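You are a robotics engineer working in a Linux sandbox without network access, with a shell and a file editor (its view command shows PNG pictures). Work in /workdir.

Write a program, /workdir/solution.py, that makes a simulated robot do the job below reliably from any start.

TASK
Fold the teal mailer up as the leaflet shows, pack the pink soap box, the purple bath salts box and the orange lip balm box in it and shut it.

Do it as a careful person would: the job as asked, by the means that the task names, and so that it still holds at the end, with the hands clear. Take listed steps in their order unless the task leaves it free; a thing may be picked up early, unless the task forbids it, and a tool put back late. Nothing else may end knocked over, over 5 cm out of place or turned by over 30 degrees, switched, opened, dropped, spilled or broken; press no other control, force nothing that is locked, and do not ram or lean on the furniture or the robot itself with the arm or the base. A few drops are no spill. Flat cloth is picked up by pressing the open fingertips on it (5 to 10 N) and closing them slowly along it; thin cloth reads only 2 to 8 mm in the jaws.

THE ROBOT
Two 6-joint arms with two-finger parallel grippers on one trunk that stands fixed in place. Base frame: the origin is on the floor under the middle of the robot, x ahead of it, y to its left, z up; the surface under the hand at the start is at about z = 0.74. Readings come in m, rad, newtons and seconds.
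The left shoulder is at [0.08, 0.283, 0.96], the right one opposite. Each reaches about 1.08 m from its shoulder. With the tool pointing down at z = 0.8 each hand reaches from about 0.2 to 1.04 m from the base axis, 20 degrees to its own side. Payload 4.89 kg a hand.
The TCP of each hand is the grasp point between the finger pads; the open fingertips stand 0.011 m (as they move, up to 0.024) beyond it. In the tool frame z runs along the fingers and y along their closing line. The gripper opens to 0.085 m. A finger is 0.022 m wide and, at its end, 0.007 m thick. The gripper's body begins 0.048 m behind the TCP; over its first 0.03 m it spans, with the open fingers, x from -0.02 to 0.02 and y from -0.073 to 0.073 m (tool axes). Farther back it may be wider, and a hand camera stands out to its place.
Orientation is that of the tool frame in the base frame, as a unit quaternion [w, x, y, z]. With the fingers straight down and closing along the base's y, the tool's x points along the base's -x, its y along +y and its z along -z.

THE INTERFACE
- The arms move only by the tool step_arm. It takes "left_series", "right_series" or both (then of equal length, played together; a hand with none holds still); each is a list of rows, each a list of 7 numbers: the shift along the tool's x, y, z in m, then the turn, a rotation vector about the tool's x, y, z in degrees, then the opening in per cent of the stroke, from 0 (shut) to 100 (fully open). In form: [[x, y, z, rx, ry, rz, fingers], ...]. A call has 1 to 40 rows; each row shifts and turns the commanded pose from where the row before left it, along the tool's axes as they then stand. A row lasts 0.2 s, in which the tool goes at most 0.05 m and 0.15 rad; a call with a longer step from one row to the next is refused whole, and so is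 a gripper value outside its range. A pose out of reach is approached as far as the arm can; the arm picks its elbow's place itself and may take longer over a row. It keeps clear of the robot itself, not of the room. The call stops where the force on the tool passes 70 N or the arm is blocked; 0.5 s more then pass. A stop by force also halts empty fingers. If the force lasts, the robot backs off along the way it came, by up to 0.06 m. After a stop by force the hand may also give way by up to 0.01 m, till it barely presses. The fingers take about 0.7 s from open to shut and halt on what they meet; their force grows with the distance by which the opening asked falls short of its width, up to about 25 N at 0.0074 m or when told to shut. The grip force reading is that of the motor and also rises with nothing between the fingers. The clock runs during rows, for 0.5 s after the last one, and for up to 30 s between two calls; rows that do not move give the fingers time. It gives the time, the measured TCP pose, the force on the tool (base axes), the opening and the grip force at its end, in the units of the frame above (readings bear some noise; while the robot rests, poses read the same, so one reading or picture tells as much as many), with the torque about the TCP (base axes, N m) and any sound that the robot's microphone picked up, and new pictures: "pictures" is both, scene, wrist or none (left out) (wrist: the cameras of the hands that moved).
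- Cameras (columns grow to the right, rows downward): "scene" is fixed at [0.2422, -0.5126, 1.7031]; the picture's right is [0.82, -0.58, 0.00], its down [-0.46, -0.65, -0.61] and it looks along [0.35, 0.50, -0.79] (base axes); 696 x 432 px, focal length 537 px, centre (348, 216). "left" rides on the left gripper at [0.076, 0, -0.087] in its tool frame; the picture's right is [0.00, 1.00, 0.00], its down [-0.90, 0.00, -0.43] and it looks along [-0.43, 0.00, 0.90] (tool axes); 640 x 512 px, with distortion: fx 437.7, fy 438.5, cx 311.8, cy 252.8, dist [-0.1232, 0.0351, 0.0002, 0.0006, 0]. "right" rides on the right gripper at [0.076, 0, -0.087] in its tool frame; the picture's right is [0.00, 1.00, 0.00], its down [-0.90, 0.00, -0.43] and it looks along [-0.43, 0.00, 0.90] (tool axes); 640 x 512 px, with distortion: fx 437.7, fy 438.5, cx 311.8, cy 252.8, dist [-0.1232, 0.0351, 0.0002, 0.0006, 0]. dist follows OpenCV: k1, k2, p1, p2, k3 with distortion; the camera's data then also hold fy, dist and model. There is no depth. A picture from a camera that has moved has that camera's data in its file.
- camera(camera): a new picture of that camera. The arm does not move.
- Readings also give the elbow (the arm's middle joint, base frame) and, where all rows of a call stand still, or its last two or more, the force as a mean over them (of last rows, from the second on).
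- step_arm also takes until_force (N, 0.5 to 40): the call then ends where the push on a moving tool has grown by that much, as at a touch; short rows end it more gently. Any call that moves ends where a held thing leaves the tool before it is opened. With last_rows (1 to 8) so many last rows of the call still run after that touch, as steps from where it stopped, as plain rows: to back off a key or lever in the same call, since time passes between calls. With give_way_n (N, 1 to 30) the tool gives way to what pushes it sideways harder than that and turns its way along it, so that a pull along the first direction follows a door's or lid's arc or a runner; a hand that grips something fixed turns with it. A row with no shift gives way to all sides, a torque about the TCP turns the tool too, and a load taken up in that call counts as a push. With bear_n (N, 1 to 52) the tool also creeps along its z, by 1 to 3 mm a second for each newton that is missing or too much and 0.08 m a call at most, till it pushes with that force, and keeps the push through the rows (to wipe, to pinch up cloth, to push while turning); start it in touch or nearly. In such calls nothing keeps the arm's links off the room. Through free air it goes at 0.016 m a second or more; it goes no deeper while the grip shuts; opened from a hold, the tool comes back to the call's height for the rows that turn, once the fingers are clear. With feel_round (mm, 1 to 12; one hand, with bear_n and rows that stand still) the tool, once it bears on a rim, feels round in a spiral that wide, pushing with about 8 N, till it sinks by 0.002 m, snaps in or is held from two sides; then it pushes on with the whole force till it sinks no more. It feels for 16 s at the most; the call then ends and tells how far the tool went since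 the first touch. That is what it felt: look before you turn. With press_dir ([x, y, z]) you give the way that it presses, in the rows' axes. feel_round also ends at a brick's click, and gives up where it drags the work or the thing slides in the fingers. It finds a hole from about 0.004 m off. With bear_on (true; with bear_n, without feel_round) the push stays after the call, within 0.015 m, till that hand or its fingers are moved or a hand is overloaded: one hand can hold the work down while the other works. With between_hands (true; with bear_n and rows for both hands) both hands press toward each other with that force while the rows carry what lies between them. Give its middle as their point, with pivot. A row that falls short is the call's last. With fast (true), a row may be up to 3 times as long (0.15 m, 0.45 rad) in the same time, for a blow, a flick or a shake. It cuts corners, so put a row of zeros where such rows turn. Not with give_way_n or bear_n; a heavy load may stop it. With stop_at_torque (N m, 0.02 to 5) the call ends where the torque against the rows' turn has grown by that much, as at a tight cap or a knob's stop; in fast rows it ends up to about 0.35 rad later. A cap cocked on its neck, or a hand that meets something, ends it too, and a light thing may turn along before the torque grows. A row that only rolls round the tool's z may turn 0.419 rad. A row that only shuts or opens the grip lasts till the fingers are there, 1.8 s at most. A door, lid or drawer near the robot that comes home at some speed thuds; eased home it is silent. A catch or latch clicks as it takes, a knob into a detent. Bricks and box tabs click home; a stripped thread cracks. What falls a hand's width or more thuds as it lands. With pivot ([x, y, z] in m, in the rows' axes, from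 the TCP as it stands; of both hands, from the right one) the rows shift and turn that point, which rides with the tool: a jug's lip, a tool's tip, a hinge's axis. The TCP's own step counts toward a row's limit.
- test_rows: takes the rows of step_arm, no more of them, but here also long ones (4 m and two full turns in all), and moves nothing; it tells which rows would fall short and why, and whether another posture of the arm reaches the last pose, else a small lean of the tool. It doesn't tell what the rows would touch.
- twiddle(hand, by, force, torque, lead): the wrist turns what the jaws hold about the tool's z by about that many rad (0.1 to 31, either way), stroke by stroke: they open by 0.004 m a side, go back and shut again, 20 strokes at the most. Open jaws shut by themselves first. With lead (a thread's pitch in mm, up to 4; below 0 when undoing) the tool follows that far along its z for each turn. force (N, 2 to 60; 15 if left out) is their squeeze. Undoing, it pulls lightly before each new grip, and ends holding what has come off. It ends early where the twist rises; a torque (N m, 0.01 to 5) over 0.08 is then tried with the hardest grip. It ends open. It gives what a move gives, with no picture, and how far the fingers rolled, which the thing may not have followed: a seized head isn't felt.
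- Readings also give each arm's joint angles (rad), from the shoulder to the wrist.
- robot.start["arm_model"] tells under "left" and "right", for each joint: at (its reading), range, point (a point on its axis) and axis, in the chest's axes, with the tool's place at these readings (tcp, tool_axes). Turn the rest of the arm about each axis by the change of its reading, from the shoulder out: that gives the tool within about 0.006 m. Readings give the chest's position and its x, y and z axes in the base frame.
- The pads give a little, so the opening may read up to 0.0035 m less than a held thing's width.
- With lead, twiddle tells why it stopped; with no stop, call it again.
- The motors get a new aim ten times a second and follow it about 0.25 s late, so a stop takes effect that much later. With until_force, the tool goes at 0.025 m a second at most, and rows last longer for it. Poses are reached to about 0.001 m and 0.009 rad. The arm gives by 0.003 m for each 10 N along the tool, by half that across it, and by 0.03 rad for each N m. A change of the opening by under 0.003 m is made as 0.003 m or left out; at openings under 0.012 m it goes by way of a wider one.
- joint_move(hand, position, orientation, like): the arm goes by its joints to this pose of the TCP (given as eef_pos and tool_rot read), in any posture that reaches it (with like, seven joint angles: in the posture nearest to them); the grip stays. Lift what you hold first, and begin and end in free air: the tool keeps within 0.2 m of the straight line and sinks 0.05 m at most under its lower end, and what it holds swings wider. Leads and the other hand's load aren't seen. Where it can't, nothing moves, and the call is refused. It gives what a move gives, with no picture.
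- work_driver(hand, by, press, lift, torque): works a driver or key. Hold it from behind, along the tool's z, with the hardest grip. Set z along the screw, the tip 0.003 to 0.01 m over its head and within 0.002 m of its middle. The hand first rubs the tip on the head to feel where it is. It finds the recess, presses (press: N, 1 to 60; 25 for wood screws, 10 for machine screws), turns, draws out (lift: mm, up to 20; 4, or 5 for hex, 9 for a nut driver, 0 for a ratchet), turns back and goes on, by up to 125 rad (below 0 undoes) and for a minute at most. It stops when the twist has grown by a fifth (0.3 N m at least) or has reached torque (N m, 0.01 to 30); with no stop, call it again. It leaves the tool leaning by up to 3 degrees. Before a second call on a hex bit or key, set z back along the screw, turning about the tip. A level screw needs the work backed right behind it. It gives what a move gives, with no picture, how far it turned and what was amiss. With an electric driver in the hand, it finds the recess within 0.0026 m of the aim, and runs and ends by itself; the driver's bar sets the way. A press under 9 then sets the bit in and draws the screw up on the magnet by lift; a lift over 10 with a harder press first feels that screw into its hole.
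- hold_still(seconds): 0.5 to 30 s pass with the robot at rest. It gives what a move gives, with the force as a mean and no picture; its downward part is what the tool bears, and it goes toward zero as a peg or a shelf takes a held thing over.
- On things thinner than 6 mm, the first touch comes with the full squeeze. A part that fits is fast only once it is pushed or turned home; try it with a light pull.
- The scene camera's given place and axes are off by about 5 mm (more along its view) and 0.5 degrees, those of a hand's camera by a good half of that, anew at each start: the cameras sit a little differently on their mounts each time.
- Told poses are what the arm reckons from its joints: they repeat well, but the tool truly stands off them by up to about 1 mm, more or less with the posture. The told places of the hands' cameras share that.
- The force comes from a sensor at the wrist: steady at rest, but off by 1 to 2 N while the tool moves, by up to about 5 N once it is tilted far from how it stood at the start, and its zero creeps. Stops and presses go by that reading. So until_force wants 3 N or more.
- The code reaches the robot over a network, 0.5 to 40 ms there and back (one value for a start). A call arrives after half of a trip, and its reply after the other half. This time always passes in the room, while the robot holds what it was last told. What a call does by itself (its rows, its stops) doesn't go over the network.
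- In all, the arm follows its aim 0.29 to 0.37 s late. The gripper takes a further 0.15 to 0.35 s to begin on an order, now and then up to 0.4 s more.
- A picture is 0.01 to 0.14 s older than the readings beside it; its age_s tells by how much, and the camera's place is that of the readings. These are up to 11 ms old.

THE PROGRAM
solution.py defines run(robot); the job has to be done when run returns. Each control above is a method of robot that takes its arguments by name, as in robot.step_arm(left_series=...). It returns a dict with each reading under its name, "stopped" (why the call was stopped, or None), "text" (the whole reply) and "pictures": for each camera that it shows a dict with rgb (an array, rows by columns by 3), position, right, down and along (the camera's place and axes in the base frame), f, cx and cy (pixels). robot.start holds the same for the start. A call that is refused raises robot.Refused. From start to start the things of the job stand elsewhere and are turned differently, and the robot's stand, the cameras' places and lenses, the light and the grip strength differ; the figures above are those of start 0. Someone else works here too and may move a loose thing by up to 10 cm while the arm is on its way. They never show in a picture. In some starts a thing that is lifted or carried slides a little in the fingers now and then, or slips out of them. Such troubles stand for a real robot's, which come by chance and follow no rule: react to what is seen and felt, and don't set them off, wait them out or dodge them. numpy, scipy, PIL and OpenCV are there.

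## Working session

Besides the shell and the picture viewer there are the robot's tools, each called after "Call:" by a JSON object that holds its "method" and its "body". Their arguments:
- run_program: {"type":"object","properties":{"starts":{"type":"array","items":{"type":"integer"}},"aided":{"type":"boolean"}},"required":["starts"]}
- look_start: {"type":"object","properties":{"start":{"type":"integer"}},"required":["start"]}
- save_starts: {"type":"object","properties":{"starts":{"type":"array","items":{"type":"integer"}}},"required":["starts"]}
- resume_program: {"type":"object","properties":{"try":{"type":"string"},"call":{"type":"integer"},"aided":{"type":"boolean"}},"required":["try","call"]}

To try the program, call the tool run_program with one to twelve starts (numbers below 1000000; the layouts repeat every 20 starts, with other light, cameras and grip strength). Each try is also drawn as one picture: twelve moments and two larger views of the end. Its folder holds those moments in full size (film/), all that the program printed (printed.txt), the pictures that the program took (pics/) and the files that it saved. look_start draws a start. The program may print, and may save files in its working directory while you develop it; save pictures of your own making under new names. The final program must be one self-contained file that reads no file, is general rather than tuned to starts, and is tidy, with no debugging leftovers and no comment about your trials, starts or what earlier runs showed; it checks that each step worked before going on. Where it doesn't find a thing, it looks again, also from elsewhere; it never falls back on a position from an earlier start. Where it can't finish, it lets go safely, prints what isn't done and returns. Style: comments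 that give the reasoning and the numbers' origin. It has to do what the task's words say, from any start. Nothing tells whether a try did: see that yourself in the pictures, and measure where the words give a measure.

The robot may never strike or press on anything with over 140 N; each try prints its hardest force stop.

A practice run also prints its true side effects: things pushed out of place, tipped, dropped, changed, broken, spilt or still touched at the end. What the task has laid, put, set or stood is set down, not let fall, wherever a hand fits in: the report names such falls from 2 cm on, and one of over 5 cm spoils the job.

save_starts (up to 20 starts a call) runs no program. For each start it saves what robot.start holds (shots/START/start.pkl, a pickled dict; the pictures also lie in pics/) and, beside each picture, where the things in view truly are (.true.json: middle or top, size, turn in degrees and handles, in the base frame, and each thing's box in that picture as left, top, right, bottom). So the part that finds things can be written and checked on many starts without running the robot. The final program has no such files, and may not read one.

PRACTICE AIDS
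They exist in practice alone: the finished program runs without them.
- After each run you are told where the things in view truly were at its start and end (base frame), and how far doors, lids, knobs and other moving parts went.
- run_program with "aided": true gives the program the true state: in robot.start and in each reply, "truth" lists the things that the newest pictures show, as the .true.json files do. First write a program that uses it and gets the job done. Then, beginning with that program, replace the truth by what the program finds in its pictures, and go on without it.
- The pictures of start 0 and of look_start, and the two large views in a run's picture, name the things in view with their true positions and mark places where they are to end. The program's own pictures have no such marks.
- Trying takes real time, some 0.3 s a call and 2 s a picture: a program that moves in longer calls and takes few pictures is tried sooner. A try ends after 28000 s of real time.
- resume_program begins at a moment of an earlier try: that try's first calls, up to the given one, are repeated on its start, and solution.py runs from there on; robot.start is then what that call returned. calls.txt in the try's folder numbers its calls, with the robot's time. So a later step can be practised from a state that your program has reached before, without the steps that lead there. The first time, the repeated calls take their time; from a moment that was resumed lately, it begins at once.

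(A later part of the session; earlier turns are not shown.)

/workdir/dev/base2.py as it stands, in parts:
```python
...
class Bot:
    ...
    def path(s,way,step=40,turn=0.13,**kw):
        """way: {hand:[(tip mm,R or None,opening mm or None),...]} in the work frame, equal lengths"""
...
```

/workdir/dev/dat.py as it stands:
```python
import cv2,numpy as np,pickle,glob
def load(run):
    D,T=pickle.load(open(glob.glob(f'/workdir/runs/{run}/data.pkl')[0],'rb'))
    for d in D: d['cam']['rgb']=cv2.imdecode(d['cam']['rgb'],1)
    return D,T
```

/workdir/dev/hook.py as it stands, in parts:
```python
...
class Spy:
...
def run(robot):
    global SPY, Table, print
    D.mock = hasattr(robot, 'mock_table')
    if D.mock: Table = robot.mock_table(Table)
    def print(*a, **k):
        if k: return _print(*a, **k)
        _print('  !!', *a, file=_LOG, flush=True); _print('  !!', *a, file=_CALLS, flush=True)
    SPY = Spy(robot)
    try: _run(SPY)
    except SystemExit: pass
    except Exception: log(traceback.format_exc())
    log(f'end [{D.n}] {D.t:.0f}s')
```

Call:
{"method": "run_program", "body": {"starts": [19,3,11], "aided": true}}

```text
start 19: the program crashed; ended at 0 s after 0 calls; force stops 0; side effects: none; picture: runs/054_start19/film.png
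truly, at the start (base frame, m): teal mailer middle [0.442, 0.231, 0.741], turned -87.0 degrees; pink soap box middle [0.66, 0.445, 0.75], turned 78.0 degrees; teal mailer inside top [0.446, 0.232, 0.743], turned -87.0 degrees; purple bath salts box middle [0.641, 0.035, 0.749], turned -85.0 degrees; orange lip balm box middle [0.652, -0.165, 0.749], turned -42.0 degrees; teal mailer left lid wing middle [0.613, 0.347, 0.741], turned to 0.0 degrees (shut 90.0, open 0.0); teal mailer left back ear middle [0.523, 0.351, 0.741], turned to 0.0 degrees (shut 90.0, open 0.0); teal mailer right lid wing middle [0.625, 0.136, 0.741], turned to 0.0 degrees (shut 90.0, open 0.0); teal mailer right inner wall middle [0.454, 0.034, 0.741], turned to 0.0 degrees (shut 90.0, open 0.0); teal mailer right back ear middle [0.536, 0.121, 0.741], turned to 0.0 degrees (shut 90.0, open 0.0); teal mailer right wall top middle [0.452, 0.07, 0.741], turned to 0.0 degrees (shut 90.0, open 0.0); teal mailer left wall top middle [0.433, 0.393, 0.741], turned to 0.0 degrees (shut 90.0, open 0.0); teal mailer left inner wall middle [0.431, 0.428, 0.741], turned to 0.0 degrees (shut 90.0, open 0.0); teal mailer left outer wall middle [0.435, 0.357, 0.741], turned to -0.0 degrees (shut 90.0, open 0.0); teal mailer lid middle [0.619, 0.241, 0.741], turned to -0.0 degrees (shut 90.0, open 0.0); mailer leaflet middle [0.877, -0.288, 0.873], turned -89.0 degrees
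truly, at the end (base frame, m): teal mailer middle [0.442, 0.231, 0.741], turned -87.0 degrees; pink soap box middle [0.66, 0.445, 0.75], turned 78.0 degrees; teal mailer inside top [0.446, 0.232, 0.743], turned -87.0 degrees; purple bath salts box middle [0.641, 0.035, 0.749], turned -85.0 degrees; orange lip balm box middle [0.652, -0.165, 0.749], turned -42.0 degrees; teal mailer left lid wing middle [0.613, 0.347, 0.741], turned to 0.0 degrees (shut 90.0, open 0.0); teal mailer left back ear middle [0.523, 0.351, 0.741], turned to 0.0 degrees (shut 90.0, open 0.0); teal mailer right lid wing middle [0.625, 0.136, 0.741], turned to 0.0 degrees (shut 90.0, open 0.0); teal mailer right inner wall middle [0.454, 0.034, 0.741], turned to 0.0 degrees (shut 90.0, open 0.0); teal mailer right back ear middle [0.536, 0.121, 0.741], turned to 0.0 degrees (shut 90.0, open 0.0); teal mailer right wall top middle [0.452, 0.07, 0.741], turned to 0.0 degrees (shut 90.0, open 0.0); teal mailer left wall top middle [0.433, 0.393, 0.741], turned to 0.0 degrees (shut 90.0, open 0.0); teal mailer left inner wall middle [0.431, 0.428, 0.741], turned to 0.0 degrees (shut 90.0, open 0.0); teal mailer left outer wall middle [0.435, 0.357, 0.741], turned to -0.0 degrees (shut 90.0, open 0.0); teal mailer lid middle [0.619, 0.241, 0.741], turned to -0.0 degrees (shut 90.0, open 0.0); mailer leaflet middle [0.877, -0.288, 0.873], turned -89.0 degrees
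truly, parts that move: teal mailer left lid wing turns from 90 (shut) to 0 (open) degrees: 0 at the start, 0 to 0 on the way, 0 at the end; teal mailer left back ear turns from 90 (shut) to 0 (open) degrees: 0 at the start, 0 to 0 on the way, 0 at the end; teal mailer right lid wing turns from 90 (shut) to 0 (open) degrees: 0 at the start, 0 to 0 on the way, 0 at the end; teal mailer right inner wall turns from 90 (shut) to 0 (open) degrees: 0 at the start, 0 to 0 on the way, 0 at the end; teal mailer right back ear turns from 90 (shut) to 0 (open) degrees: 0 at the start, 0 to 0 on the way, 0 at the end; teal mailer right wall top turns from 90 (shut) to 0 (open) degrees: 0 at the start, 0 to 0 on the way, 0 at the end; teal mailer left wall top turns from 90 (shut) to 0 (open) degrees: 0 at the start, 0 to 0 on the way, 0 at the end; teal mailer left inner wall turns from 90 (shut) to 0 (open) degrees: 0 at the start, 0 to 0 on the way, 0 at the end
Traceback (most recent call last):
  File "solution.py", line 1514, in run
    if D.mock: Table = robot.mock_table(Table)
                       ~~~~~~~~~~~~~~~~^^^^^^^
TypeError: Robot.__getattr__.<locals>.call() takes 0 positional arguments but 1 was given

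start 3: the program crashed; ended at 0 s after 0 calls; force stops 0; side effects: none; picture: runs/054_start3/film.png
truly, at the start (base frame, m): teal mailer middle [0.34, 0.201, 0.741], turned -105.0 degrees; pink soap box middle [0.621, 0.366, 0.75], turned 83.0 degrees; teal mailer inside top [0.344, 0.2, 0.743], turned -105.0 degrees; purple bath salts box middle [0.471, -0.051, 0.749], turned -75.0 degrees; orange lip balm box middle [0.519, -0.158, 0.749], turned 89.0 degrees; teal mailer left inner wall middle [0.391, 0.392, 0.741], turned to 0.0 degrees (shut 90.0, open 0.0); teal mailer left wall top middle [0.382, 0.358, 0.741], turned to 0.0 degrees (shut 90.0, open 0.0); teal mailer left back ear middle [0.454, 0.29, 0.741], turned to 0.0 degrees (shut 90.0, open 0.0); teal mailer left outer wall middle [0.373, 0.323, 0.741], turned to -0.0 degrees (shut 90.0, open 0.0); teal mailer left lid wing middle [0.538, 0.258, 0.741], turned to 0.0 degrees (shut 90.0, open 0.0); teal mailer left front ear middle [0.285, 0.335, 0.741], turned to -0.0 degrees (shut 90.0, open 0.0); teal mailer right lid wing middle [0.483, 0.053, 0.741], turned to 0.0 degrees (shut 90.0, open 0.0); teal mailer tuck flap middle [0.591, 0.134, 0.741], turned to -0.0 degrees (shut 90.0, open 0.0); teal mailer back wall middle [0.426, 0.178, 0.741], turned to -0.0 degrees (shut 90.0, open 0.0); teal mailer right back ear middle [0.395, 0.067, 0.741], turned to 0.0 degrees (shut 90.0, open 0.0); teal mailer lid middle [0.51, 0.156, 0.741], turned to -0.0 degrees (shut 90.0, open 0.0)
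truly, at the end (base frame, m): teal mailer middle [0.34, 0.201, 0.741], turned -105.0 degrees; pink soap box middle [0.621, 0.366, 0.75], turned 83.0 degrees; teal mailer inside top [0.344, 0.2, 0.743], turned -105.0 degrees; purple bath salts box middle [0.471, -0.051, 0.749], turned -75.0 degrees; orange lip balm box middle [0.519, -0.158, 0.749], turned 89.0 degrees; teal mailer left inner wall middle [0.391, 0.392, 0.741], turned to 0.0 degrees (shut 90.0, open 0.0); teal mailer left wall top middle [0.382, 0.358, 0.741], turned to 0.0 degrees (shut 90.0, open 0.0); teal mailer left back ear middle [0.454, 0.29, 0.741], turned to 0.0 degrees (shut 90.0, open 0.0); teal mailer left outer wall middle [0.373, 0.323, 0.741], turned to -0.0 degrees (shut 90.0, open 0.0); teal mailer left lid wing middle [0.538, 0.258, 0.741], turned to 0.0 degrees (shut 90.0, open 0.0); teal mailer left front ear middle [0.285, 0.335, 0.741], turned to -0.0 degrees (shut 90.0, open 0.0); teal mailer right lid wing middle [0.483, 0.053, 0.741], turned to 0.0 degrees (shut 90.0, open 0.0); teal mailer tuck flap middle [0.591, 0.134, 0.741], turned to -0.0 degrees (shut 90.0, open 0.0); teal mailer back wall middle [0.426, 0.178, 0.741], turned to -0.0 degrees (shut 90.0, open 0.0); teal mailer right back ear middle [0.395, 0.067, 0.741], turned to 0.0 degrees (shut 90.0, open 0.0); teal mailer lid middle [0.51, 0.156, 0.741], turned to -0.0 degrees (shut 90.0, open 0.0)
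truly, parts that move: teal mailer left inner wall turns from 90 (shut) to 0 (open) degrees: 0 at the start, 0 to 0 on the way, 0 at the end; teal mailer left wall top turns from 90 (shut) to 0 (open) degrees: 0 at the start, 0 to 0 on the way, 0 at the end; teal mailer left back ear turns from 90 (shut) to 0 (open) degrees: 0 at the start, 0 to 0 on the way, 0 at the end; teal mailer left outer wall turns from 90 (shut) to 0 (open) degrees: -0 at the start, -0 to -0 on the way, -0 at the end; teal mailer left lid wing turns from 90 (shut) to 0 (open) degrees: 0 at the start, 0 to 0 on the way, 0 at the end; teal mailer left front ear turns from 90 (shut) to 0 (open) degrees: -0 at the start, -0 to -0 on the way, -0 at the end; teal mailer right lid wing turns from 90 (shut) to 0 (open) degrees: 0 at the start, 0 to 0 on the way, 0 at the end; teal mailer tuck flap turns from 90 (shut) to 0 (open) degrees: -0 at the start, -0 to -0 on the way, -0 at the end
Traceback (most recent call last):
  File "solution.py", line 1514, in run
    if D.mock: Table = robot.mock_table(Table)
                       ~~~~~~~~~~~~~~~~^^^^^^^
TypeError: Robot.__getattr__.<locals>.call() takes 0 positional arguments but 1 was given

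start 11: the program crashed; ended at 0 s after 0 calls; force stops 0; side effects: none; picture: runs/054_start11/film.png
truly, at the start (base frame, m): teal mailer middle [0.749, 0.305, 0.741], turned 155.0 degrees; pink soap box middle [0.692, 0.566, 0.75], turned 11.0 degrees; teal mailer inside top [0.747, 0.302, 0.743], turned 155.0 degrees; purple bath salts box middle [0.827, 0.017, 0.749], turned -91.0 degrees; orange lip balm box middle [0.907, 0.098, 0.749], turned 73.0 degrees; teal mailer right inner wall middle [0.57, 0.388, 0.741], turned to 0.0 degrees (shut 90.0, open 0.0); teal mailer right wall top middle [0.602, 0.373, 0.741], turned to 0.0 degrees (shut 90.0, open 0.0); teal mailer right front ear middle [0.681, 0.433, 0.741], turned to -0.0 degrees (shut 90.0, open 0.0); teal mailer right outer wall middle [0.634, 0.358, 0.741], turned to -0.0 degrees (shut 90.0, open 0.0); teal mailer tuck flap middle [0.64, 0.069, 0.741], turned to -0.0 degrees (shut 90.0, open 0.0); teal mailer right back ear middle [0.608, 0.274, 0.741], turned to 0.0 degrees (shut 90.0, open 0.0); teal mailer lid middle [0.675, 0.145, 0.741], turned to -0.0 degrees (shut 90.0, open 0.0); teal mailer right lid wing middle [0.579, 0.189, 0.741], turned to 0.0 degrees (shut 90.0, open 0.0); teal mailer front wall middle [0.786, 0.386, 0.741], turned to 0.0 degrees (shut 90.0, open 0.0); teal mailer left lid wing middle [0.771, 0.101, 0.741], turned to 0.0 degrees (shut 90.0, open 0.0); teal mailer back wall middle [0.712, 0.224, 0.741], turned to -0.0 degrees (shut 90.0, open 0.0)
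truly, at the end (base frame, m): teal mailer middle [0.749, 0.305, 0.741], turned 155.0 degrees; pink soap box middle [0.692, 0.566, 0.75], turned 11.0 degrees; teal mailer inside top [0.747, 0.302, 0.743], turned 155.0 degrees; purple bath salts box middle [0.827, 0.017, 0.749], turned -91.0 degrees; orange lip balm box middle [0.907, 0.098, 0.749], turned 73.0 degrees; teal mailer right inner wall middle [0.57, 0.388, 0.741], turned to 0.0 degrees (shut 90.0, open 0.0); teal mailer right wall top middle [0.602, 0.373, 0.741], turned to 0.0 degrees (shut 90.0, open 0.0); teal mailer right front ear middle [0.681, 0.433, 0.741], turned to -0.0 degrees (shut 90.0, open 0.0); teal mailer right outer wall middle [0.634, 0.358, 0.741], turned to -0.0 degrees (shut 90.0, open 0.0); teal mailer tuck flap middle [0.64, 0.069, 0.741], turned to -0.0 degrees (shut 90.0, open 0.0); teal mailer right back ear middle [0.608, 0.274, 0.741], turned to 0.0 degrees (shut 90.0, open 0.0); teal mailer lid middle [0.675, 0.145, 0.741], turned to -0.0 degrees (shut 90.0, open 0.0); teal mailer right lid wing middle [0.579, 0.189, 0.741], turned to 0.0 degrees (shut 90.0, open 0.0); teal mailer front wall middle [0.786, 0.386, 0.741], turned to 0.0 degrees (shut 90.0, open 0.0); teal mailer left lid wing middle [0.771, 0.101, 0.741], turned to 0.0 degrees (shut 90.0, open 0.0); teal mailer back wall middle [0.712, 0.224, 0.741], turned to -0.0 degrees (shut 90.0, open 0.0)
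truly, parts that move: teal mailer right inner wall turns from 90 (shut) to 0 (open) degrees: 0 at the start, 0 to 0 on the way, 0 at the end; teal mailer right wall top turns from 90 (shut) to 0 (open) degrees: 0 at the start, 0 to 0 on the way, 0 at the end; teal mailer right front ear turns from 90 (shut) to 0 (open) degrees: -0 at the start, -0 to -0 on the way, -0 at the end; teal mailer right outer wall turns from 90 (shut) to 0 (open) degrees: -0 at the start, -0 to -0 on the way, -0 at the end; teal mailer tuck flap turns from 90 (shut) to 0 (open) degrees: -0 at the start, -0 to -0 on the way, -0 at the end; teal mailer right back ear turns from 90 (shut) to 0 (open) degrees: 0 at the start, 0 to 0 on the way, 0 at the end; teal mailer lid turns from 90 (shut) to 0 (open) degrees: -0 at the start, -0 to -0 on the way, -0 at the end; teal mailer right lid wing turns from 90 (shut) to 0 (open) degrees: 0 at the start, 0 to 0 on the way, 0 at the end
Traceback (most recent call last):
  File "solution.py", line 1514, in run
    if D.mock: Table = robot.mock_table(Table)
                       ~~~~~~~~~~~~~~~~^^^^^^^
TypeError: Robot.__getattr__.<locals>.call() takes 0 positional arguments but 1 was given
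```

```bash
cd /workdir && sed -i "s/D.mock = hasattr(robot, 'mock_table')/D.mock = type(robot).__name__ == 'Mock'/" dev/hook.py && dev/mk override && cat > /tmp/t.py <<'E'
import sys,os,tempfile; sys.path.insert(0,'/workdir/dev'); os.chdir(tempfile.mkdtemp())
import mock,runpy
from dat import load
Dd,T=load('053_start3'); pics={h:[d['cam'] for d in Dd if d['name']==h and d['tag'] in('s1','s2')] for h in('left','right')}
class Real(mock.Mock):
    def camera(s,camera): s.c=getattr(s,'c',0)+1; return dict(pictures={camera:pics[camera][(s.c//2)%2]},truth=s.r['truth'],text='')
runpy.run_path('/workdir/solution.py')['run'](Real(3)); print(''.join(open('log.txt').readlines()[:14])[:1500]); print(open('log.txt').read()[-300:])
E
timeout 500 python3 /tmp/t.py
```

```text
  look 1 (resume 7) 1.5s (336.2 196.4 -104.9) err(-3.8 -4.6 0.1)
  item 2 purple span 600: (470.8 -51.0 105.8) err(-0.2 0.0 0.8)
  item 3 orange span 600: none
  item 4 pink span 600: (617.5 360.1 82.8) err(-3.5 -5.9 -0.2)
table front 210 wall 575 places [[450.0, 110.0, -90.0], [450.0, 110.0, -90.0], [450.0, 25.0, -90.0]]
== bring the mailer into reach [9] 5s
  item 5 purple span 130: none
  pick purple right span 46 cam 105 lean 0 at (471.0 -51.0 -75.0)
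    held w45.7 f0.1
  look 6 (resume 21) 0.2s (336.0 196.4 -104.8) err(-4.0 -4.6 0.2)
  item 7 orange span 130: none
  pick orange right span 30 cam 89 lean 0 at (519.0 -158.0 89.0)
    held w29.7 f0.1
  look 8 (resume 35) 0.2s (342.1 202.0 -104.8) err(2.1 1.0 0.2)

p, bring the mailer into reach, fold the right ears in, fold the left ears in, lock the right wall, lock the left wall, pack the purple bath salts box, pack the orange lip balm box, pack the pink soap box, fold the right wing in, fold the left wing in, fold the flap in, shut the lid.
end [127] 229s
```

Call:
{"method": "run_program", "body": {"starts": [19,3], "aided": true}}

```text
start 19: the program ran to its end; ended at 540 s after 274 calls; force stops 12, the hardest at 148 N; side effects: none; picture: runs/055_start19/film.png
truly, at the start (base frame, m): teal mailer middle [0.442, 0.231, 0.741], turned -87.0 degrees; pink soap box middle [0.66, 0.445, 0.75], turned 78.0 degrees; teal mailer inside top [0.446, 0.232, 0.743], turned -87.0 degrees; purple bath salts box middle [0.641, 0.035, 0.749], turned -85.0 degrees; orange lip balm box middle [0.652, -0.165, 0.749], turned -42.0 degrees; teal mailer left lid wing middle [0.613, 0.347, 0.741], turned to 0.0 degrees (shut 90.0, open 0.0); teal mailer left back ear middle [0.523, 0.351, 0.741], turned to 0.0 degrees (shut 90.0, open 0.0); teal mailer right lid wing middle [0.625, 0.136, 0.741], turned to 0.0 degrees (shut 90.0, open 0.0); teal mailer right inner wall middle [0.454, 0.034, 0.741], turned to 0.0 degrees (shut 90.0, open 0.0); teal mailer right back ear middle [0.536, 0.121, 0.741], turned to 0.0 degrees (shut 90.0, open 0.0); teal mailer right wall top middle [0.452, 0.07, 0.741], turned to 0.0 degrees (shut 90.0, open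 0.0); teal mailer left wall top middle [0.433, 0.393, 0.741], turned to 0.0 degrees (shut 90.0, open 0.0); teal mailer left inner wall middle [0.431, 0.428, 0.741], turned to 0.0 degrees (shut 90.0, open 0.0); teal mailer left outer wall middle [0.435, 0.357, 0.741], turned to -0.0 degrees (shut 90.0, open 0.0); teal mailer lid middle [0.619, 0.241, 0.741], turned to -0.0 degrees (shut 90.0, open 0.0); mailer leaflet middle [0.877, -0.288, 0.873], turned -89.0 degrees
truly, at the end (base frame, m): teal mailer middle [0.49, 0.059, 0.796], turned -90.0 degrees; pink soap box middle [0.66, 0.445, 0.75], turned 78.0 degrees; teal mailer inside top [0.493, 0.059, 0.793], turned -90.0 degrees; purple bath salts box middle [0.82, 0.04, 0.749], turned -85.0 degrees; orange lip balm box middle [0.652, -0.165, 0.749], turned -42.0 degrees; teal mailer front wall middle [0.504, 0.059, 0.864], turned to 80.9 degrees (shut 90.0, open 0.0); teal mailer left front ear middle [0.513, 0.154, 0.841], turned to 80.3 degrees (shut 90.0, open 0.0); teal mailer right front ear middle [0.514, -0.034, 0.841], turned to 82.9 degrees (shut 90.0, open 0.0); teal mailer left outer wall middle [0.489, 0.185, 0.796], turned to 0.3 degrees (shut 90.0, open 0.0); teal mailer right outer wall middle [0.512, -0.058, 0.802], turned to 43.3 degrees (shut 90.0, open 0.0); teal mailer left wall top middle [0.489, 0.221, 0.796], turned to 0.5 degrees (shut 90.0, open 0.0); teal mailer right inner wall middle [0.554, -0.053, 0.813], turned to 73.5 degrees (shut 90.0, open 0.0); teal mailer right wall top middle [0.537, -0.082, 0.809], turned to 37.1 degrees (shut 90.0, open 0.0); teal mailer left inner wall middle [0.49, 0.256, 0.797], turned to 0.5 degrees (shut 90.0, open 0.0); teal mailer left back ear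 middle [0.536, 0.155, 0.766], turned to 77.9 degrees (shut 90.0, open 0.0); teal mailer right back ear middle [0.537, -0.035, 0.766], turned to 78.2 degrees (shut 90.0, open 0.0)
truly, parts that move: teal mailer left lid wing turns from 90 (shut) to 0 (open) degrees: 0 at the start, -0.5 to 0.1 on the way, -0.5 at the end; teal mailer left back ear turns from 90 (shut) to 0 (open) degrees: 0 at the start, -1.2 to 140.4 on the way, 77.9 at the end; teal mailer right lid wing turns from 90 (shut) to 0 (open) degrees: 0 at the start, -1 to 0.1 on the way, -1 at the end; teal mailer right inner wall turns from 90 (shut) to 0 (open) degrees: 0 at the start, 0 to 124.1 on the way, 73.5 at the end; teal mailer right back ear turns from 90 (shut) to 0 (open) degrees: 0 at the start, -3.3 to 139.3 on the way, 78.2 at the end; teal mailer right wall top turns from 90 (shut) to 0 (open) degrees: 0 at the start, -0.4 to 70.5 on the way, 37.1 at the end; teal mailer left wall top turns from 90 (shut) to 0 (open) degrees: 0 at the start, 0 to 0.7 on the way, 0.5 at the end; teal mailer left inner wall turns from 90 (shut) to 0 (open) degrees: 0 at the start, 0 to 0.6 on the way, 0.5 at the end

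start 3: the program ran to its end; ended at 769 s after 365 calls; force stops 0; side effects: none; picture: runs/055_start3/film.png
truly, at the start (base frame, m): teal mailer middle [0.34, 0.201, 0.741], turned -105.0 degrees; pink soap box middle [0.621, 0.366, 0.75], turned 83.0 degrees; teal mailer inside top [0.344, 0.2, 0.743], turned -105.0 degrees; purple bath salts box middle [0.471, -0.051, 0.749], turned -75.0 degrees; orange lip balm box middle [0.519, -0.158, 0.749], turned 89.0 degrees; teal mailer left inner wall middle [0.391, 0.392, 0.741], turned to 0.0 degrees (shut 90.0, open 0.0); teal mailer left wall top middle [0.382, 0.358, 0.741], turned to 0.0 degrees (shut 90.0, open 0.0); teal mailer left back ear middle [0.454, 0.29, 0.741], turned to 0.0 degrees (shut 90.0, open 0.0); teal mailer left outer wall middle [0.373, 0.323, 0.741], turned to -0.0 degrees (shut 90.0, open 0.0); teal mailer left lid wing middle [0.538, 0.258, 0.741], turned to 0.0 degrees (shut 90.0, open 0.0); teal mailer left front ear middle [0.285, 0.335, 0.741], turned to -0.0 degrees (shut 90.0, open 0.0); teal mailer right lid wing middle [0.483, 0.053, 0.741], turned to 0.0 degrees (shut 90.0, open 0.0); teal mailer tuck flap middle [0.591, 0.134, 0.741], turned to -0.0 degrees (shut 90.0, open 0.0); teal mailer back wall middle [0.426, 0.178, 0.741], turned to -0.0 degrees (shut 90.0, open 0.0); teal mailer right back ear middle [0.395, 0.067, 0.741], turned to 0.0 degrees (shut 90.0, open 0.0); teal mailer lid middle [0.51, 0.156, 0.741], turned to -0.0 degrees (shut 90.0, open 0.0)
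truly, at the end (base frame, m): teal mailer middle [0.445, 0.023, 0.741], turned -102.0 degrees; pink soap box middle [0.621, 0.366, 0.75], turned 83.0 degrees; teal mailer inside top [0.449, 0.022, 0.743], turned -102.0 degrees; purple bath salts box middle [0.56, -0.26, 0.749], turned -120.0 degrees; orange lip balm box middle [0.799, -0.019, 0.749], turned 44.0 degrees; teal mailer tuck flap middle [0.607, -0.012, 0.912], turned to 13.9 degrees (shut 90.0, open 0.0); teal mailer right inner wall middle [0.413, -0.127, 0.806], turned to 54.4 degrees (shut 90.0, open 0.0); teal mailer right lid wing middle [0.545, -0.107, 0.84], turned to 0.1 degrees (shut 90.0, open 0.0); teal mailer lid middle [0.568, -0.004, 0.839], turned to 2.1 degrees (shut 90.0, open 0.0); teal mailer right front ear middle [0.388, -0.056, 0.777], turned to 91.8 degrees (shut 90.0, open 0.0); teal mailer left front ear middle [0.426, 0.125, 0.777], turned to 76.2 degrees (shut 90.0, open 0.0); teal mailer left lid wing middle [0.59, 0.1, 0.839], turned to -0.8 degrees (shut 90.0, open 0.0); teal mailer right back ear middle [0.48, -0.075, 0.781], turned to 93.6 degrees (shut 90.0, open 0.0); teal mailer front wall middle [0.383, 0.036, 0.773], turned to 78.0 degrees (shut 90.0, open 0.0); teal mailer right wall top middle [0.412, -0.129, 0.772], turned to 17.7 degrees (shut 90.0, open 0.0); teal mailer left back ear middle [0.52, 0.108, 0.78], turned to 68.7 degrees (shut 90.0, open 0.0)
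truly, parts that move: teal mailer left inner wall turns from 90 (shut) to 0 (open) degrees: 0 at the start, 0 to 1.1 on the way, -0 at the end; teal mailer left wall top turns from 90 (shut) to 0 (open) degrees: 0 at the start, -0.3 to 0.9 on the way, 0 at the end; teal mailer left back ear turns from 90 (shut) to 0 (open) degrees: 0 at the start, 0 to 130.1 on the way, 68.7 at the end; teal mailer left outer wall turns from 90 (shut) to 0 (open) degrees: -0 at the start, -0.5 to 0.7 on the way, 0 at the end; teal mailer left lid wing turns from 90 (shut) to 0 (open) degrees: 0 at the start, -0.8 to 0.1 on the way, -0.8 at the end; teal mailer left front ear turns from 90 (shut) to 0 (open) degrees: -0 at the start, -6.6 to 146.3 on the way, 76.2 at the end; teal mailer right lid wing turns from 90 (shut) to 0 (open) degrees: 0 at the start, 0 to 0.1 on the way, 0.1 at the end; teal mailer tuck flap turns from 90 (shut) to 0 (open) degrees: -0 at the start, -0 to 18.6 on the way, 13.9 at the end
```

```bash
cd /workdir; cut -c1-200 runs/055_start19/log.txt | head -34; echo; cut -c1-170 runs/055_start3/log.txt | head -60
```

```text
  look 1 (resume 7) 1.6s (441.1 232.6 -86.6) err(-0.9 1.6 0.2)
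  item 2 purple span 600: (639.7 35.0 95.0) err(-1.3 0.0 0.0)
  item 3 orange span 600: (655.3 -163.5 138.4) err(3.3 1.5 0.4)
  item 4 pink span 600: (658.3 446.5 78.2) err(-1.7 1.5 0.2)
table front 300 wall 635 places [[450.0, 110.0, -90.0], [450.0, 110.0, -90.0], [450.0, 85.0, -90.0]]
== bring the mailer into reach [9] 7s
  item 5 purple span 130: (639.1 37.0 94.8) err(-1.9 2.0 -0.2)
  pick purple left span 46 cam 95 lean 0 at (641.0 35.0 95.0)
    held w45.6 f9.0
  look 6 (resume 21) 0.2s (441.9 232.4 -86.6) err(-0.1 1.4 0.1)
  drag (442.0 231.0 -86.8) -> (450.0 110.0 -90.0)
  look 7 (resume 31) 0.2s (455.7 133.0 -88.0) err(-0.3 3.0 -0.0)
== bring the mailer into reach [33] 55s
  drag (456.0 130.0 -88.0) -> (450.0 110.0 -90.0)
  look 8 (resume 41) 0.2s (451.7 118.3 -89.0) err(-0.3 3.3 -0.0)
== calibrate the cameras [43] 70s
  mounts (-1.7 1.9 -1.3 0.0 0.0 -0.2 -2.2 1.9 -6.7 0.2 0.1 -0.3) True
  look 9 (resume 53) 0.2s (452.4 115.2 -88.6) err(0.4 0.2 0.4)
== fold the front wall up [55] 87s
  look 10 (resume 71) 0.2s (452.0 114.5 -88.6) err(1.0 -0.5 0.4) F=79
== fold the back wall up [73] 134s
  look 11 (resume 104) 0.2s (438.6 110.4 -88.7) err(0.6 -0.6 0.2) B=76 flap=16
== bring the mailer into reach [106] 209s
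  drag (438.0 111.0 -88.9) -> (450.0 85.0 -90.0)
  look 12 (resume 114) 0.2s (451.2 90.4 -88.4) err(1.2 -0.6 0.2) B=72
== fold the right ears in [116] 225s
  look 13 (resume 132) 0.2s (450.3 91.2 -88.4) err(1.3 0.2 0.5) F=72 B=69 RBe=79 RFe=83
== fold the left ears in [134] 264s
  look 14 (resume 151) 0.2s (450.3 89.5 -88.3) err(0.3 -0.5 0.3) LBe=80 LFe=83
== lock the right wall [153] 309s
  look 15 (resume 188) 0.2s (454.4 92.5 -89.6) err(61.4 3.5 -0.6) F=80 Ro=51 Rt=37 Ri=74
== bring the mailer into reach [190] 404s
  drag (393.0 89.0 -89.0) -> (450.0 85.0 -90.0)
    [193] 410s drag: L(388.8 91.2 110.2) F(-2.0 -0.4 3.1) w72.3 |  Ro=49 stopped in row 3 (left hand): the force on the tool passed its limit at 109

  look 1 (resume 7) 1.5s (336.2 196.3 -104.9) err(-3.8 -4.7 0.1)
  item 2 purple span 600: (474.8 -50.1 105.3) err(3.8 0.9 0.3)
  item 3 orange span 600: (523.1 -155.7 88.8) err(4.1 2.3 -0.2)
  item 4 pink span 600: (615.5 360.4 83.1) err(-5.5 -5.6 0.1)
table front 200 wall 575 places [[450.0, 110.0, -90.0], [450.0, 110.0, -90.0], [450.0, 25.0, -90.0]]
== bring the mailer into reach [9] 6s
  item 5 purple span 130: (466.3 -55.8 105.3) err(-4.7 -4.8 0.3)
  pick purple right span 46 cam 105 lean 0 at (471.0 -51.0 105.0)
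    held w45.5 f6.0
  look 6 (resume 21) 0.1s (340.5 204.7 -104.9) err(0.5 3.7 0.1)
  item 7 orange span 130: (522.9 -155.5 89.0) err(3.9 2.5 0.0)
  pick orange right span 30 cam -91 lean 0 at (519.0 -158.0 89.0)
    held w29.7 f7.0
  look 8 (resume 35) 0.2s (340.4 204.7 -104.9) err(0.4 3.7 0.1)
  drag (340.0 201.0 -105.0) -> (450.0 110.0 -90.0)
  look 9 (resume 46) 0.2s (450.1 129.0 -93.2) err(2.1 3.0 -0.2)
== calibrate the cameras [48] 88s
  mounts (1.5 3.1 -4.0 -0.3 0.4 0.2 -1.9 -1.2 -0.9 0.2 0.0 0.1) True
  look 10 (resume 58) 0.2s (448.7 125.3 -93.2) err(0.7 -0.7 -0.2)
== fold the front wall up [60] 105s
  look 11 (resume 76) 0.2s (448.2 124.1 -93.2) err(1.2 -0.9 -0.2) F=80
== fold the back wall up [78] 152s
  look 12 (resume 109) 0.2s (438.1 120.6 -94.5) err(4.1 -0.4 -1.2) B=66 lid=16 flap=14
== bring the mailer into reach [111] 226s
  drag (434.0 121.0 -93.2) -> (450.0 25.0 -90.0)
  look 13 (resume 120) 0.2s (454.0 49.3 -88.8) err(2.0 0.3 0.2) B=62
== bring the mailer into reach [122] 248s
  drag (452.0 49.0 -88.9) -> (450.0 25.0 -90.0)
  look 14 (resume 130) 0.2s (453.9 32.1 -88.6) err(0.9 0.1 0.3)
== fold the right ears in [132] 265s
  look 15 (resume 148) 0.2s (454.2 34.8 -87.6) err(0.2 -0.2 0.3) F=71 RBe=74 RFe=82
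== fold the left ears in [150] 303s
  look 16 (resume 167) 0.2s (456.2 31.3 -89.3) err(0.2 -0.7 -0.1) LBe=73 LFe=83
== lock the right wall [169] 345s
  look 17 (resume 204) 0.2s (453.1 20.8 -82.2) err(17.1 -4.2 5.8) F=80 LFe=76 Rt=25 Ri=68
== lock the right wall [206] 429s
  look 18 (resume 234) 0.2s (480.2 38.2 -145.5) err(53.2 -22.8 -54.5) lid=2 Rt=22 Ri=63
== bring the mailer into reach [236] 510s
  drag (427.0 61.0 -91.0) -> (450.0 25.0 -90.0)
  look 19 (resume 244) 0.2s (453.6 7.8 -87.6) err(2.6 -23.2 0.4)
== lock the right wall [246] 528s
  look 20 (resume 274) 0.2s (469.9 108.8 -88.7) err(22.9 3.8 1.3) LBe=69 Rt=18 Ri=66 RBe=59 RFe=65
== bring the mailer into reach [276] 602s
  drag (447.0 105.0 -90.0) -> (450.0 25.0 -90.0)
  look 21 (resume 284) 0.2s (501.9 28.1 -149.1) err(47.9 -6.9 -62.1)
== fold the right ears in [286] 620s
  look 22 (resume 302) 0.2s (452.9 34.5 -100.1) err(22.9 -5.5 6.9) Ri=54 RBe=94 RFe=92
== bring the mailer into reach [304] 661s
  drag (430.0 40.0 -107.0) -> (450.0 25.0 -90.0)
  look 23 (resume 313) 0.2s (584.7 -5.4 -32.2) err(141.7 -31.4 69.8)
== bring the mailer into reach [315] 680s
  drag (443.0 26.0 -102.0) -> (450.0 25.0 -90.0)
  look 24 (resume 323) 0.2s (575.8 -7.7 -35.1) err(132.8 -32.7 66.9)
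== bring the mailer into reach [325] 698s
  drag (443.0 25.0 -102.0) -> (450.0 25.0 -90.0)
  look 25 (resume 333) 0.2s (576.1 -7.5 -35.4) err(132.1 -33.5 66.6)
== bring the mailer into reach [335] 716s
  drag (444.0 26.0 -102.0) -> (450.0 25.0 -90.0)
  look 26 (resume 343) 0.2s (586.7 -8.6 -34.0) err(142.7 -32.6 68.0)
== bring the mailer into reach [345] 734s
```

```bash
cd /workdir && awk '/== lock the right wall/{n++} n==1' runs/055_start19/moves.txt | head -38 | cut -c1-175; echo;  awk '/== lock the right wall/{n++} n==1' runs/055_start3/moves.txt | sed -n '11,36p' | cut -c1-175
```

```text
== lock the right wall [153] 309s
[154] 313s hold_floor: L(-50.6 -3.7 69.9) F(-0.2 -0.9 -0.5) w24.0 R(218.9 0.9 168.3) F(0.3 -0.2 -0.6) | M(0 0 0) 
[155] 315s hold: L(-38.5 0.0 9.5) F(-0.2 -0.9 0.4) w24.0 | M(0 0 0) 
[156] 316s hold: L(-38.5 -0.0 5.8) F(-0.1 -7.0 33.3) w24.9 | M(0 0 0) 
[157] 317s hold: L(-38.4 -1.0 5.5) F(2.3 -4.9 34.7) w25.5 | M(0 0 0) 
[158] 319s hold: L(-38.3 -1.6 5.4) F(-0.9 -4.7 34.8) w25.5 | M(0 0 0) 
[159] 320s fold_side: L(-38.3 -1.7 5.4) F(-1.7 -5.1 35.5) w25.5 R(234.1 0.1 80.1) F(-0.1 0.0 0.4) | M(0 0 -0) 
[160] 321s scoop: L(-38.3 -1.8 5.4) F(-1.1 -5.0 34.9) w25.5 R(236.8 1.0 3.4) F(0.6 0.2 0.4) | M(0 0 -0) 
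[161] 323s scoop: L(-38.3 -1.8 5.4) F(-0.9 -4.8 34.5) w26.1 R(236.8 0.7 -0.0) F(-0.3 1.6 2.6) | M(0 0 -0) 
[162] 327s scoop: L(-38.3 -1.8 5.4) F(-1.6 -4.7 34.2) w26.1 R(233.2 0.5 -0.0) F(9.1 0.2 3.7) | M(0 0 -0) 
[163] 328s scoop: L(-38.3 -1.8 5.4) F(-1.6 -4.9 34.2) w26.1 R(231.3 0.6 15.9) F(7.3 -0.2 0.3) | M(0 0 -0) Rt=7 Ri=7 
[164] 330s scoop: L(-38.3 -1.7 5.3) F(-1.4 -4.5 34.5) w26.1 R(221.4 0.6 37.7) F(6.2 0.9 1.7) | M(0 0 -0) Rt=16 Ri=19 
[165] 332s scoop: L(-38.3 -1.7 5.3) F(-1.6 -4.6 34.2) w26.1 R(206.7 0.6 53.2) F(4.3 0.4 1.9) | M(0 0 -0) Ri=38 
[166] 335s scoop: L(-38.3 -1.7 5.3) F(-1.2 -4.4 34.7) w26.1 R(244.6 0.5 5.6) F(-0.1 -0.2 0.5) | M(0 0 -0) Rt=2 Ri=13 
[167] 342s fold_side: L(-40.2 -2.0 5.1) F(-7.5 -5.9 34.0) w25.5 R(97.6 -0.3 108.6) F(2.3 -0.1 0.7) | M(-3 0 0) Ro=75 Rt=11 Ri=26 RBe=83 
[168] 349s fold_side: L(-40.1 -1.9 5.1) F(-7.4 -5.9 34.0) w25.5 R(73.1 -0.1 34.0) F(-2.8 1.1 2.6) w44.1 | M(-3 0 0) Ro=90 Rt=16 Ri=117 RBe=89 RFe=90 
[169] 350s hold_ears: L(-42.3 -4.9 11.5) F(0.1 -0.7 -0.8) w24.0 | M(-2 0 0) stopped in row 3 (left hand): the held thing left the tool; the commanded p
[170] 352s hold_ears: L(-96.9 -0.7 63.7) F(0.1 -0.6 0.6) w56.1 | M(-1 0 0) 
[171] 354s hold_ears: L(-96.9 0.6 62.9) F(0.3 0.2 9.3) w56.7 | M(-1 0 0) F=77 
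[172] 373s hold_ears: L(-97.9 -1.0 54.5) F(-1.2 -0.6 8.8) w20.4 | M(-1 0 0) Ro=87 Rt=14 
[173] 375s hold_ears: L(-97.4 0.1 48.2) F(0.6 -2.4 22.9) w21.3 | M(-1 0 0) 
[174] 379s fold_side: L(-97.6 0.5 45.2) F(-1.6 -0.8 24.1) w22.5 R(89.4 -0.3 24.9) F(-3.7 1.5 -0.3) w9.6 | M(0 0 0) LBe=79 Ro=90 Rt=55 Ri=124 
[175] 380s press_home: L(-97.5 0.5 45.2) F(-1.3 -0.8 24.0) w22.5 R(90.3 -0.8 22.4) F(-2.0 -0.6 -0.5) w15.6 | M(0 0 0) Ri=121 
[176] 381s press_home: L(-97.4 0.4 45.2) F(-0.9 -0.8 24.0) w22.5 R(88.3 9.4 24.1) F(-2.5 -0.8 0.5) w15.6 | M(0 0 0) Rt=50 Ri=124 
[177] 383s press_home: L(-97.4 0.5 45.2) F(-1.5 -0.8 24.0) w22.5 R(89.1 9.5 24.0) F(1.9 0.3 -0.7) w9.9 | M(0 0 0) Rt=55 
[178] 384s press_home: L(-104.4 -5.6 104.2) F(0.1 -0.1 0.5) w19.5 | M(-2 1 -0) F=91 B=91 LFe=80 Rt=58 Ri=121 stopped in row 5 (left hand): the held thing left the tool; the co
[179] 385s press_home: L(-169.4 -41.3 180.1) F(-0.0 -0.4 0.7) w19.5 | M(-2 1 -0) lid=-2 
[180] 388s press_home: R(87.8 9.7 13.7) F(4.3 -3.4 49.3) w9.6 | M(-2 1 -0) Rt=70 Ri=110 
[181] 391s press_home: R(87.7 9.5 13.4) F(4.3 -2.5 50.3) w9.6 | M(-2 1 -0) 
[182] 393s press_home: R(87.7 9.6 13.3) F(4.8 -2.1 52.9) w9.6 | M(-2 1 -0) 
[183] 396s press_home: R(87.6 9.6 13.2) F(4.8 -1.7 53.0) w9.6 | M(-3 1 -0) 
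[184] 397s press_home: R(88.1 6.9 14.1) F(-1.0 5.1 11.6) w9.3 | M(-2 -1 -0) tilt1 
[185] 398s fold_side: R(88.3 7.0 14.9) F(0.1 0.4 2.6) w29.7 | M(-2 -1 -1) F=82 B=82 Rt=64 Ri=106 
[186] 399s fold_side: R(92.0 -15.0 79.6) F(-0.2 0.2 -0.9) w29.7 | M(15 -27 -3) tilt21 Ro=89 Rt=51 Ri=103 
[187] 402s withdraw: L(-169.0 -41.3 265.4) F(0.1 -0.3 -0.4) w19.5 R(93.3 -15.7 265.6) F(0.3 0.2 -1.4) w29.7 | M(-0 -57 -0) tilt76 F=80 Ro=51 Rt=37 Ri=74 RBe=79 RFe=83 
[188] 404s pictures: L(398.7 160.6 314.4) F(-0.5 0.0 0.4) R(397.8 17.3 315.1) F(-0.1 -0.3 -0.3) |  
  look 15 (resume 188) 0.2s (454.4 92.5 -89.6) err(61.4 3.5 -0.6) F=80 Ro=51 Rt=37 Ri=74
== bring the mailer into reach [190] 404s

[179] 366s scoop: L(-38.5 -1.8 5.3) F(-1.5 -4.0 33.9) w26.0 R(231.8 1.8 17.3) F(6.1 2.0 0.5) | M(0 0 0) Rt=7 Ri=7 
[180] 368s scoop: L(-38.5 -1.8 5.3) F(-1.7 -3.9 34.4) w26.0 R(221.5 1.9 38.6) F(6.6 1.1 1.8) | M(0 0 0) Rt=19 Ri=16 
[181] 370s scoop: L(-38.6 -1.8 5.3) F(-1.8 -4.3 34.2) w26.0 R(207.3 1.1 53.6) F(3.9 1.0 1.9) | M(0 0 0) Rt=24 Ri=30 
[182] 372s scoop: L(-38.6 -1.7 5.2) F(-1.5 -3.9 34.3) w26.0 R(244.8 0.7 5.9) F(-0.1 -0.3 0.7) | M(0 0 0) Rt=6 Ri=9 
[183] 379s fold_side: L(-40.0 -2.2 5.0) F(-6.8 -4.8 34.0) w26.0 R(97.3 -1.0 108.2) F(1.8 -1.3 0.0) | M(-2 1 0) B=63 Ro=76 Rt=16 Ri=20 RBe=82 RFe=83 
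[184] 386s fold_side: L(-39.9 -2.1 5.0) F(-7.7 -5.1 35.0) w26.0 R(74.0 -0.3 33.8) F(-0.3 -1.1 2.3) w44.4 | M(-2 1 0) Ro=89 Rt=33 Ri=101 RBe=89 RFe=89 
[185] 386s hold_ears: L(-42.1 -4.3 22.4) F(0.4 0.6 1.6) w23.1 | M(-1 1 0) Ri=100 stopped in row 3 (left hand): the held thing left the tool; the commanded p
[186] 389s hold_ears: L(-97.5 -0.0 64.2) F(-0.2 0.3 0.1) w56.3 | M(-1 0 0) Rt=36 Ri=97 
[187] 390s hold_ears: L(-97.3 0.8 63.1) F(-0.7 0.2 8.5) w57.6 | M(-1 0 0) F=75 
[188] 396s hold_ears: L(-97.3 -0.8 55.1) F(-0.3 1.0 8.2) w21.1 | M(0 0 0) F=92 LBe=72 Rt=38 Ri=96 
[189] 398s hold_ears: L(-97.3 -0.8 38.4) F(-0.1 0.9 6.0) w24.0 | M(0 0 0) 
[190] 402s fold_side: L(-95.1 0.0 33.4) F(6.0 1.3 24.5) w25.3 R(82.0 0.1 32.6) F(-22.2 -2.6 14.3) w34.1 | M(4 1 0) LFe=80 Rt=34 Ri=112 
[191] 403s press_home: L(-95.5 0.1 33.3) F(3.2 0.8 24.8) w25.5 R(81.1 0.0 32.0) F(0.2 0.1 2.9) w34.8 | M(4 -0 0) 
[192] 405s press_home: L(-95.1 0.5 33.4) F(5.8 3.5 24.3) w25.3 R(83.2 4.5 35.8) F(-10.2 -14.7 26.8) w33.2 | M(4 3 0) 
[193] 406s press_home: L(-95.1 0.5 33.4) F(5.8 3.3 23.7) w25.3 R(83.3 4.6 35.8) F(-10.4 -14.6 26.8) w33.2 | M(4 3 0) 
[194] 408s press_home: L(-169.9 -41.3 166.9) F(0.3 -0.1 -0.1) w20.5 R(85.5 8.8 36.0) F(-2.6 -4.0 26.7) w32.8 | M(7 6 2) F=82 LFe=76 Rt=36 
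[195] 410s press_home: R(86.3 9.4 30.1) F(0.1 -5.2 46.1) w31.7 | M(7 6 2) Rt=39 
[196] 413s press_home: R(86.1 10.2 24.2) F(4.2 -2.4 47.8) w31.7 | M(7 6 2) Rt=41 Ri=114 
[197] 416s press_home: R(86.4 10.2 22.3) F(5.1 -2.3 50.5) w31.2 | M(7 6 2) B=65 Ro=90 
[198] 418s press_home: R(86.3 10.3 21.9) F(4.8 -2.9 51.7) w31.2 | M(7 6 2) RFe=91 
[199] 419s press_home: R(87.6 5.8 22.3) F(-0.9 2.1 7.4) w31.9 | M(9 4 0) 
[200] 422s fold_side: R(85.9 5.7 25.1) F(-1.3 0.1 5.0) w37.6 | M(10 3 0) Rt=38 Ri=111 
[201] 423s fold_side: R(93.2 -15.6 80.7) F(1.1 0.4 -1.0) w41.1 | M(23 -18 0) tilt8 Rt=34 
[202] 424s withdraw: R(93.2 -15.6 80.7) F(0.9 0.5 -0.4) w56.8 | M(7 -20 1) F=80 Ro=50 Rt=25 Ri=68 RBe=74 RFe=82 
[203] 426s withdraw: L(-170.6 -40.7 265.6) F(0.4 0.3 -0.9) w20.5 R(94.3 -18.6 265.1) F(0.5 0.5 -0.1) w56.8 | M(7 -20 1) 
[204] 429s pictures: L(405.1 104.9 316.4) F(0.9 -0.4 0.4) R(403.1 -40.7 319.5) F(-0.7 -0.8 0.0) |  
```

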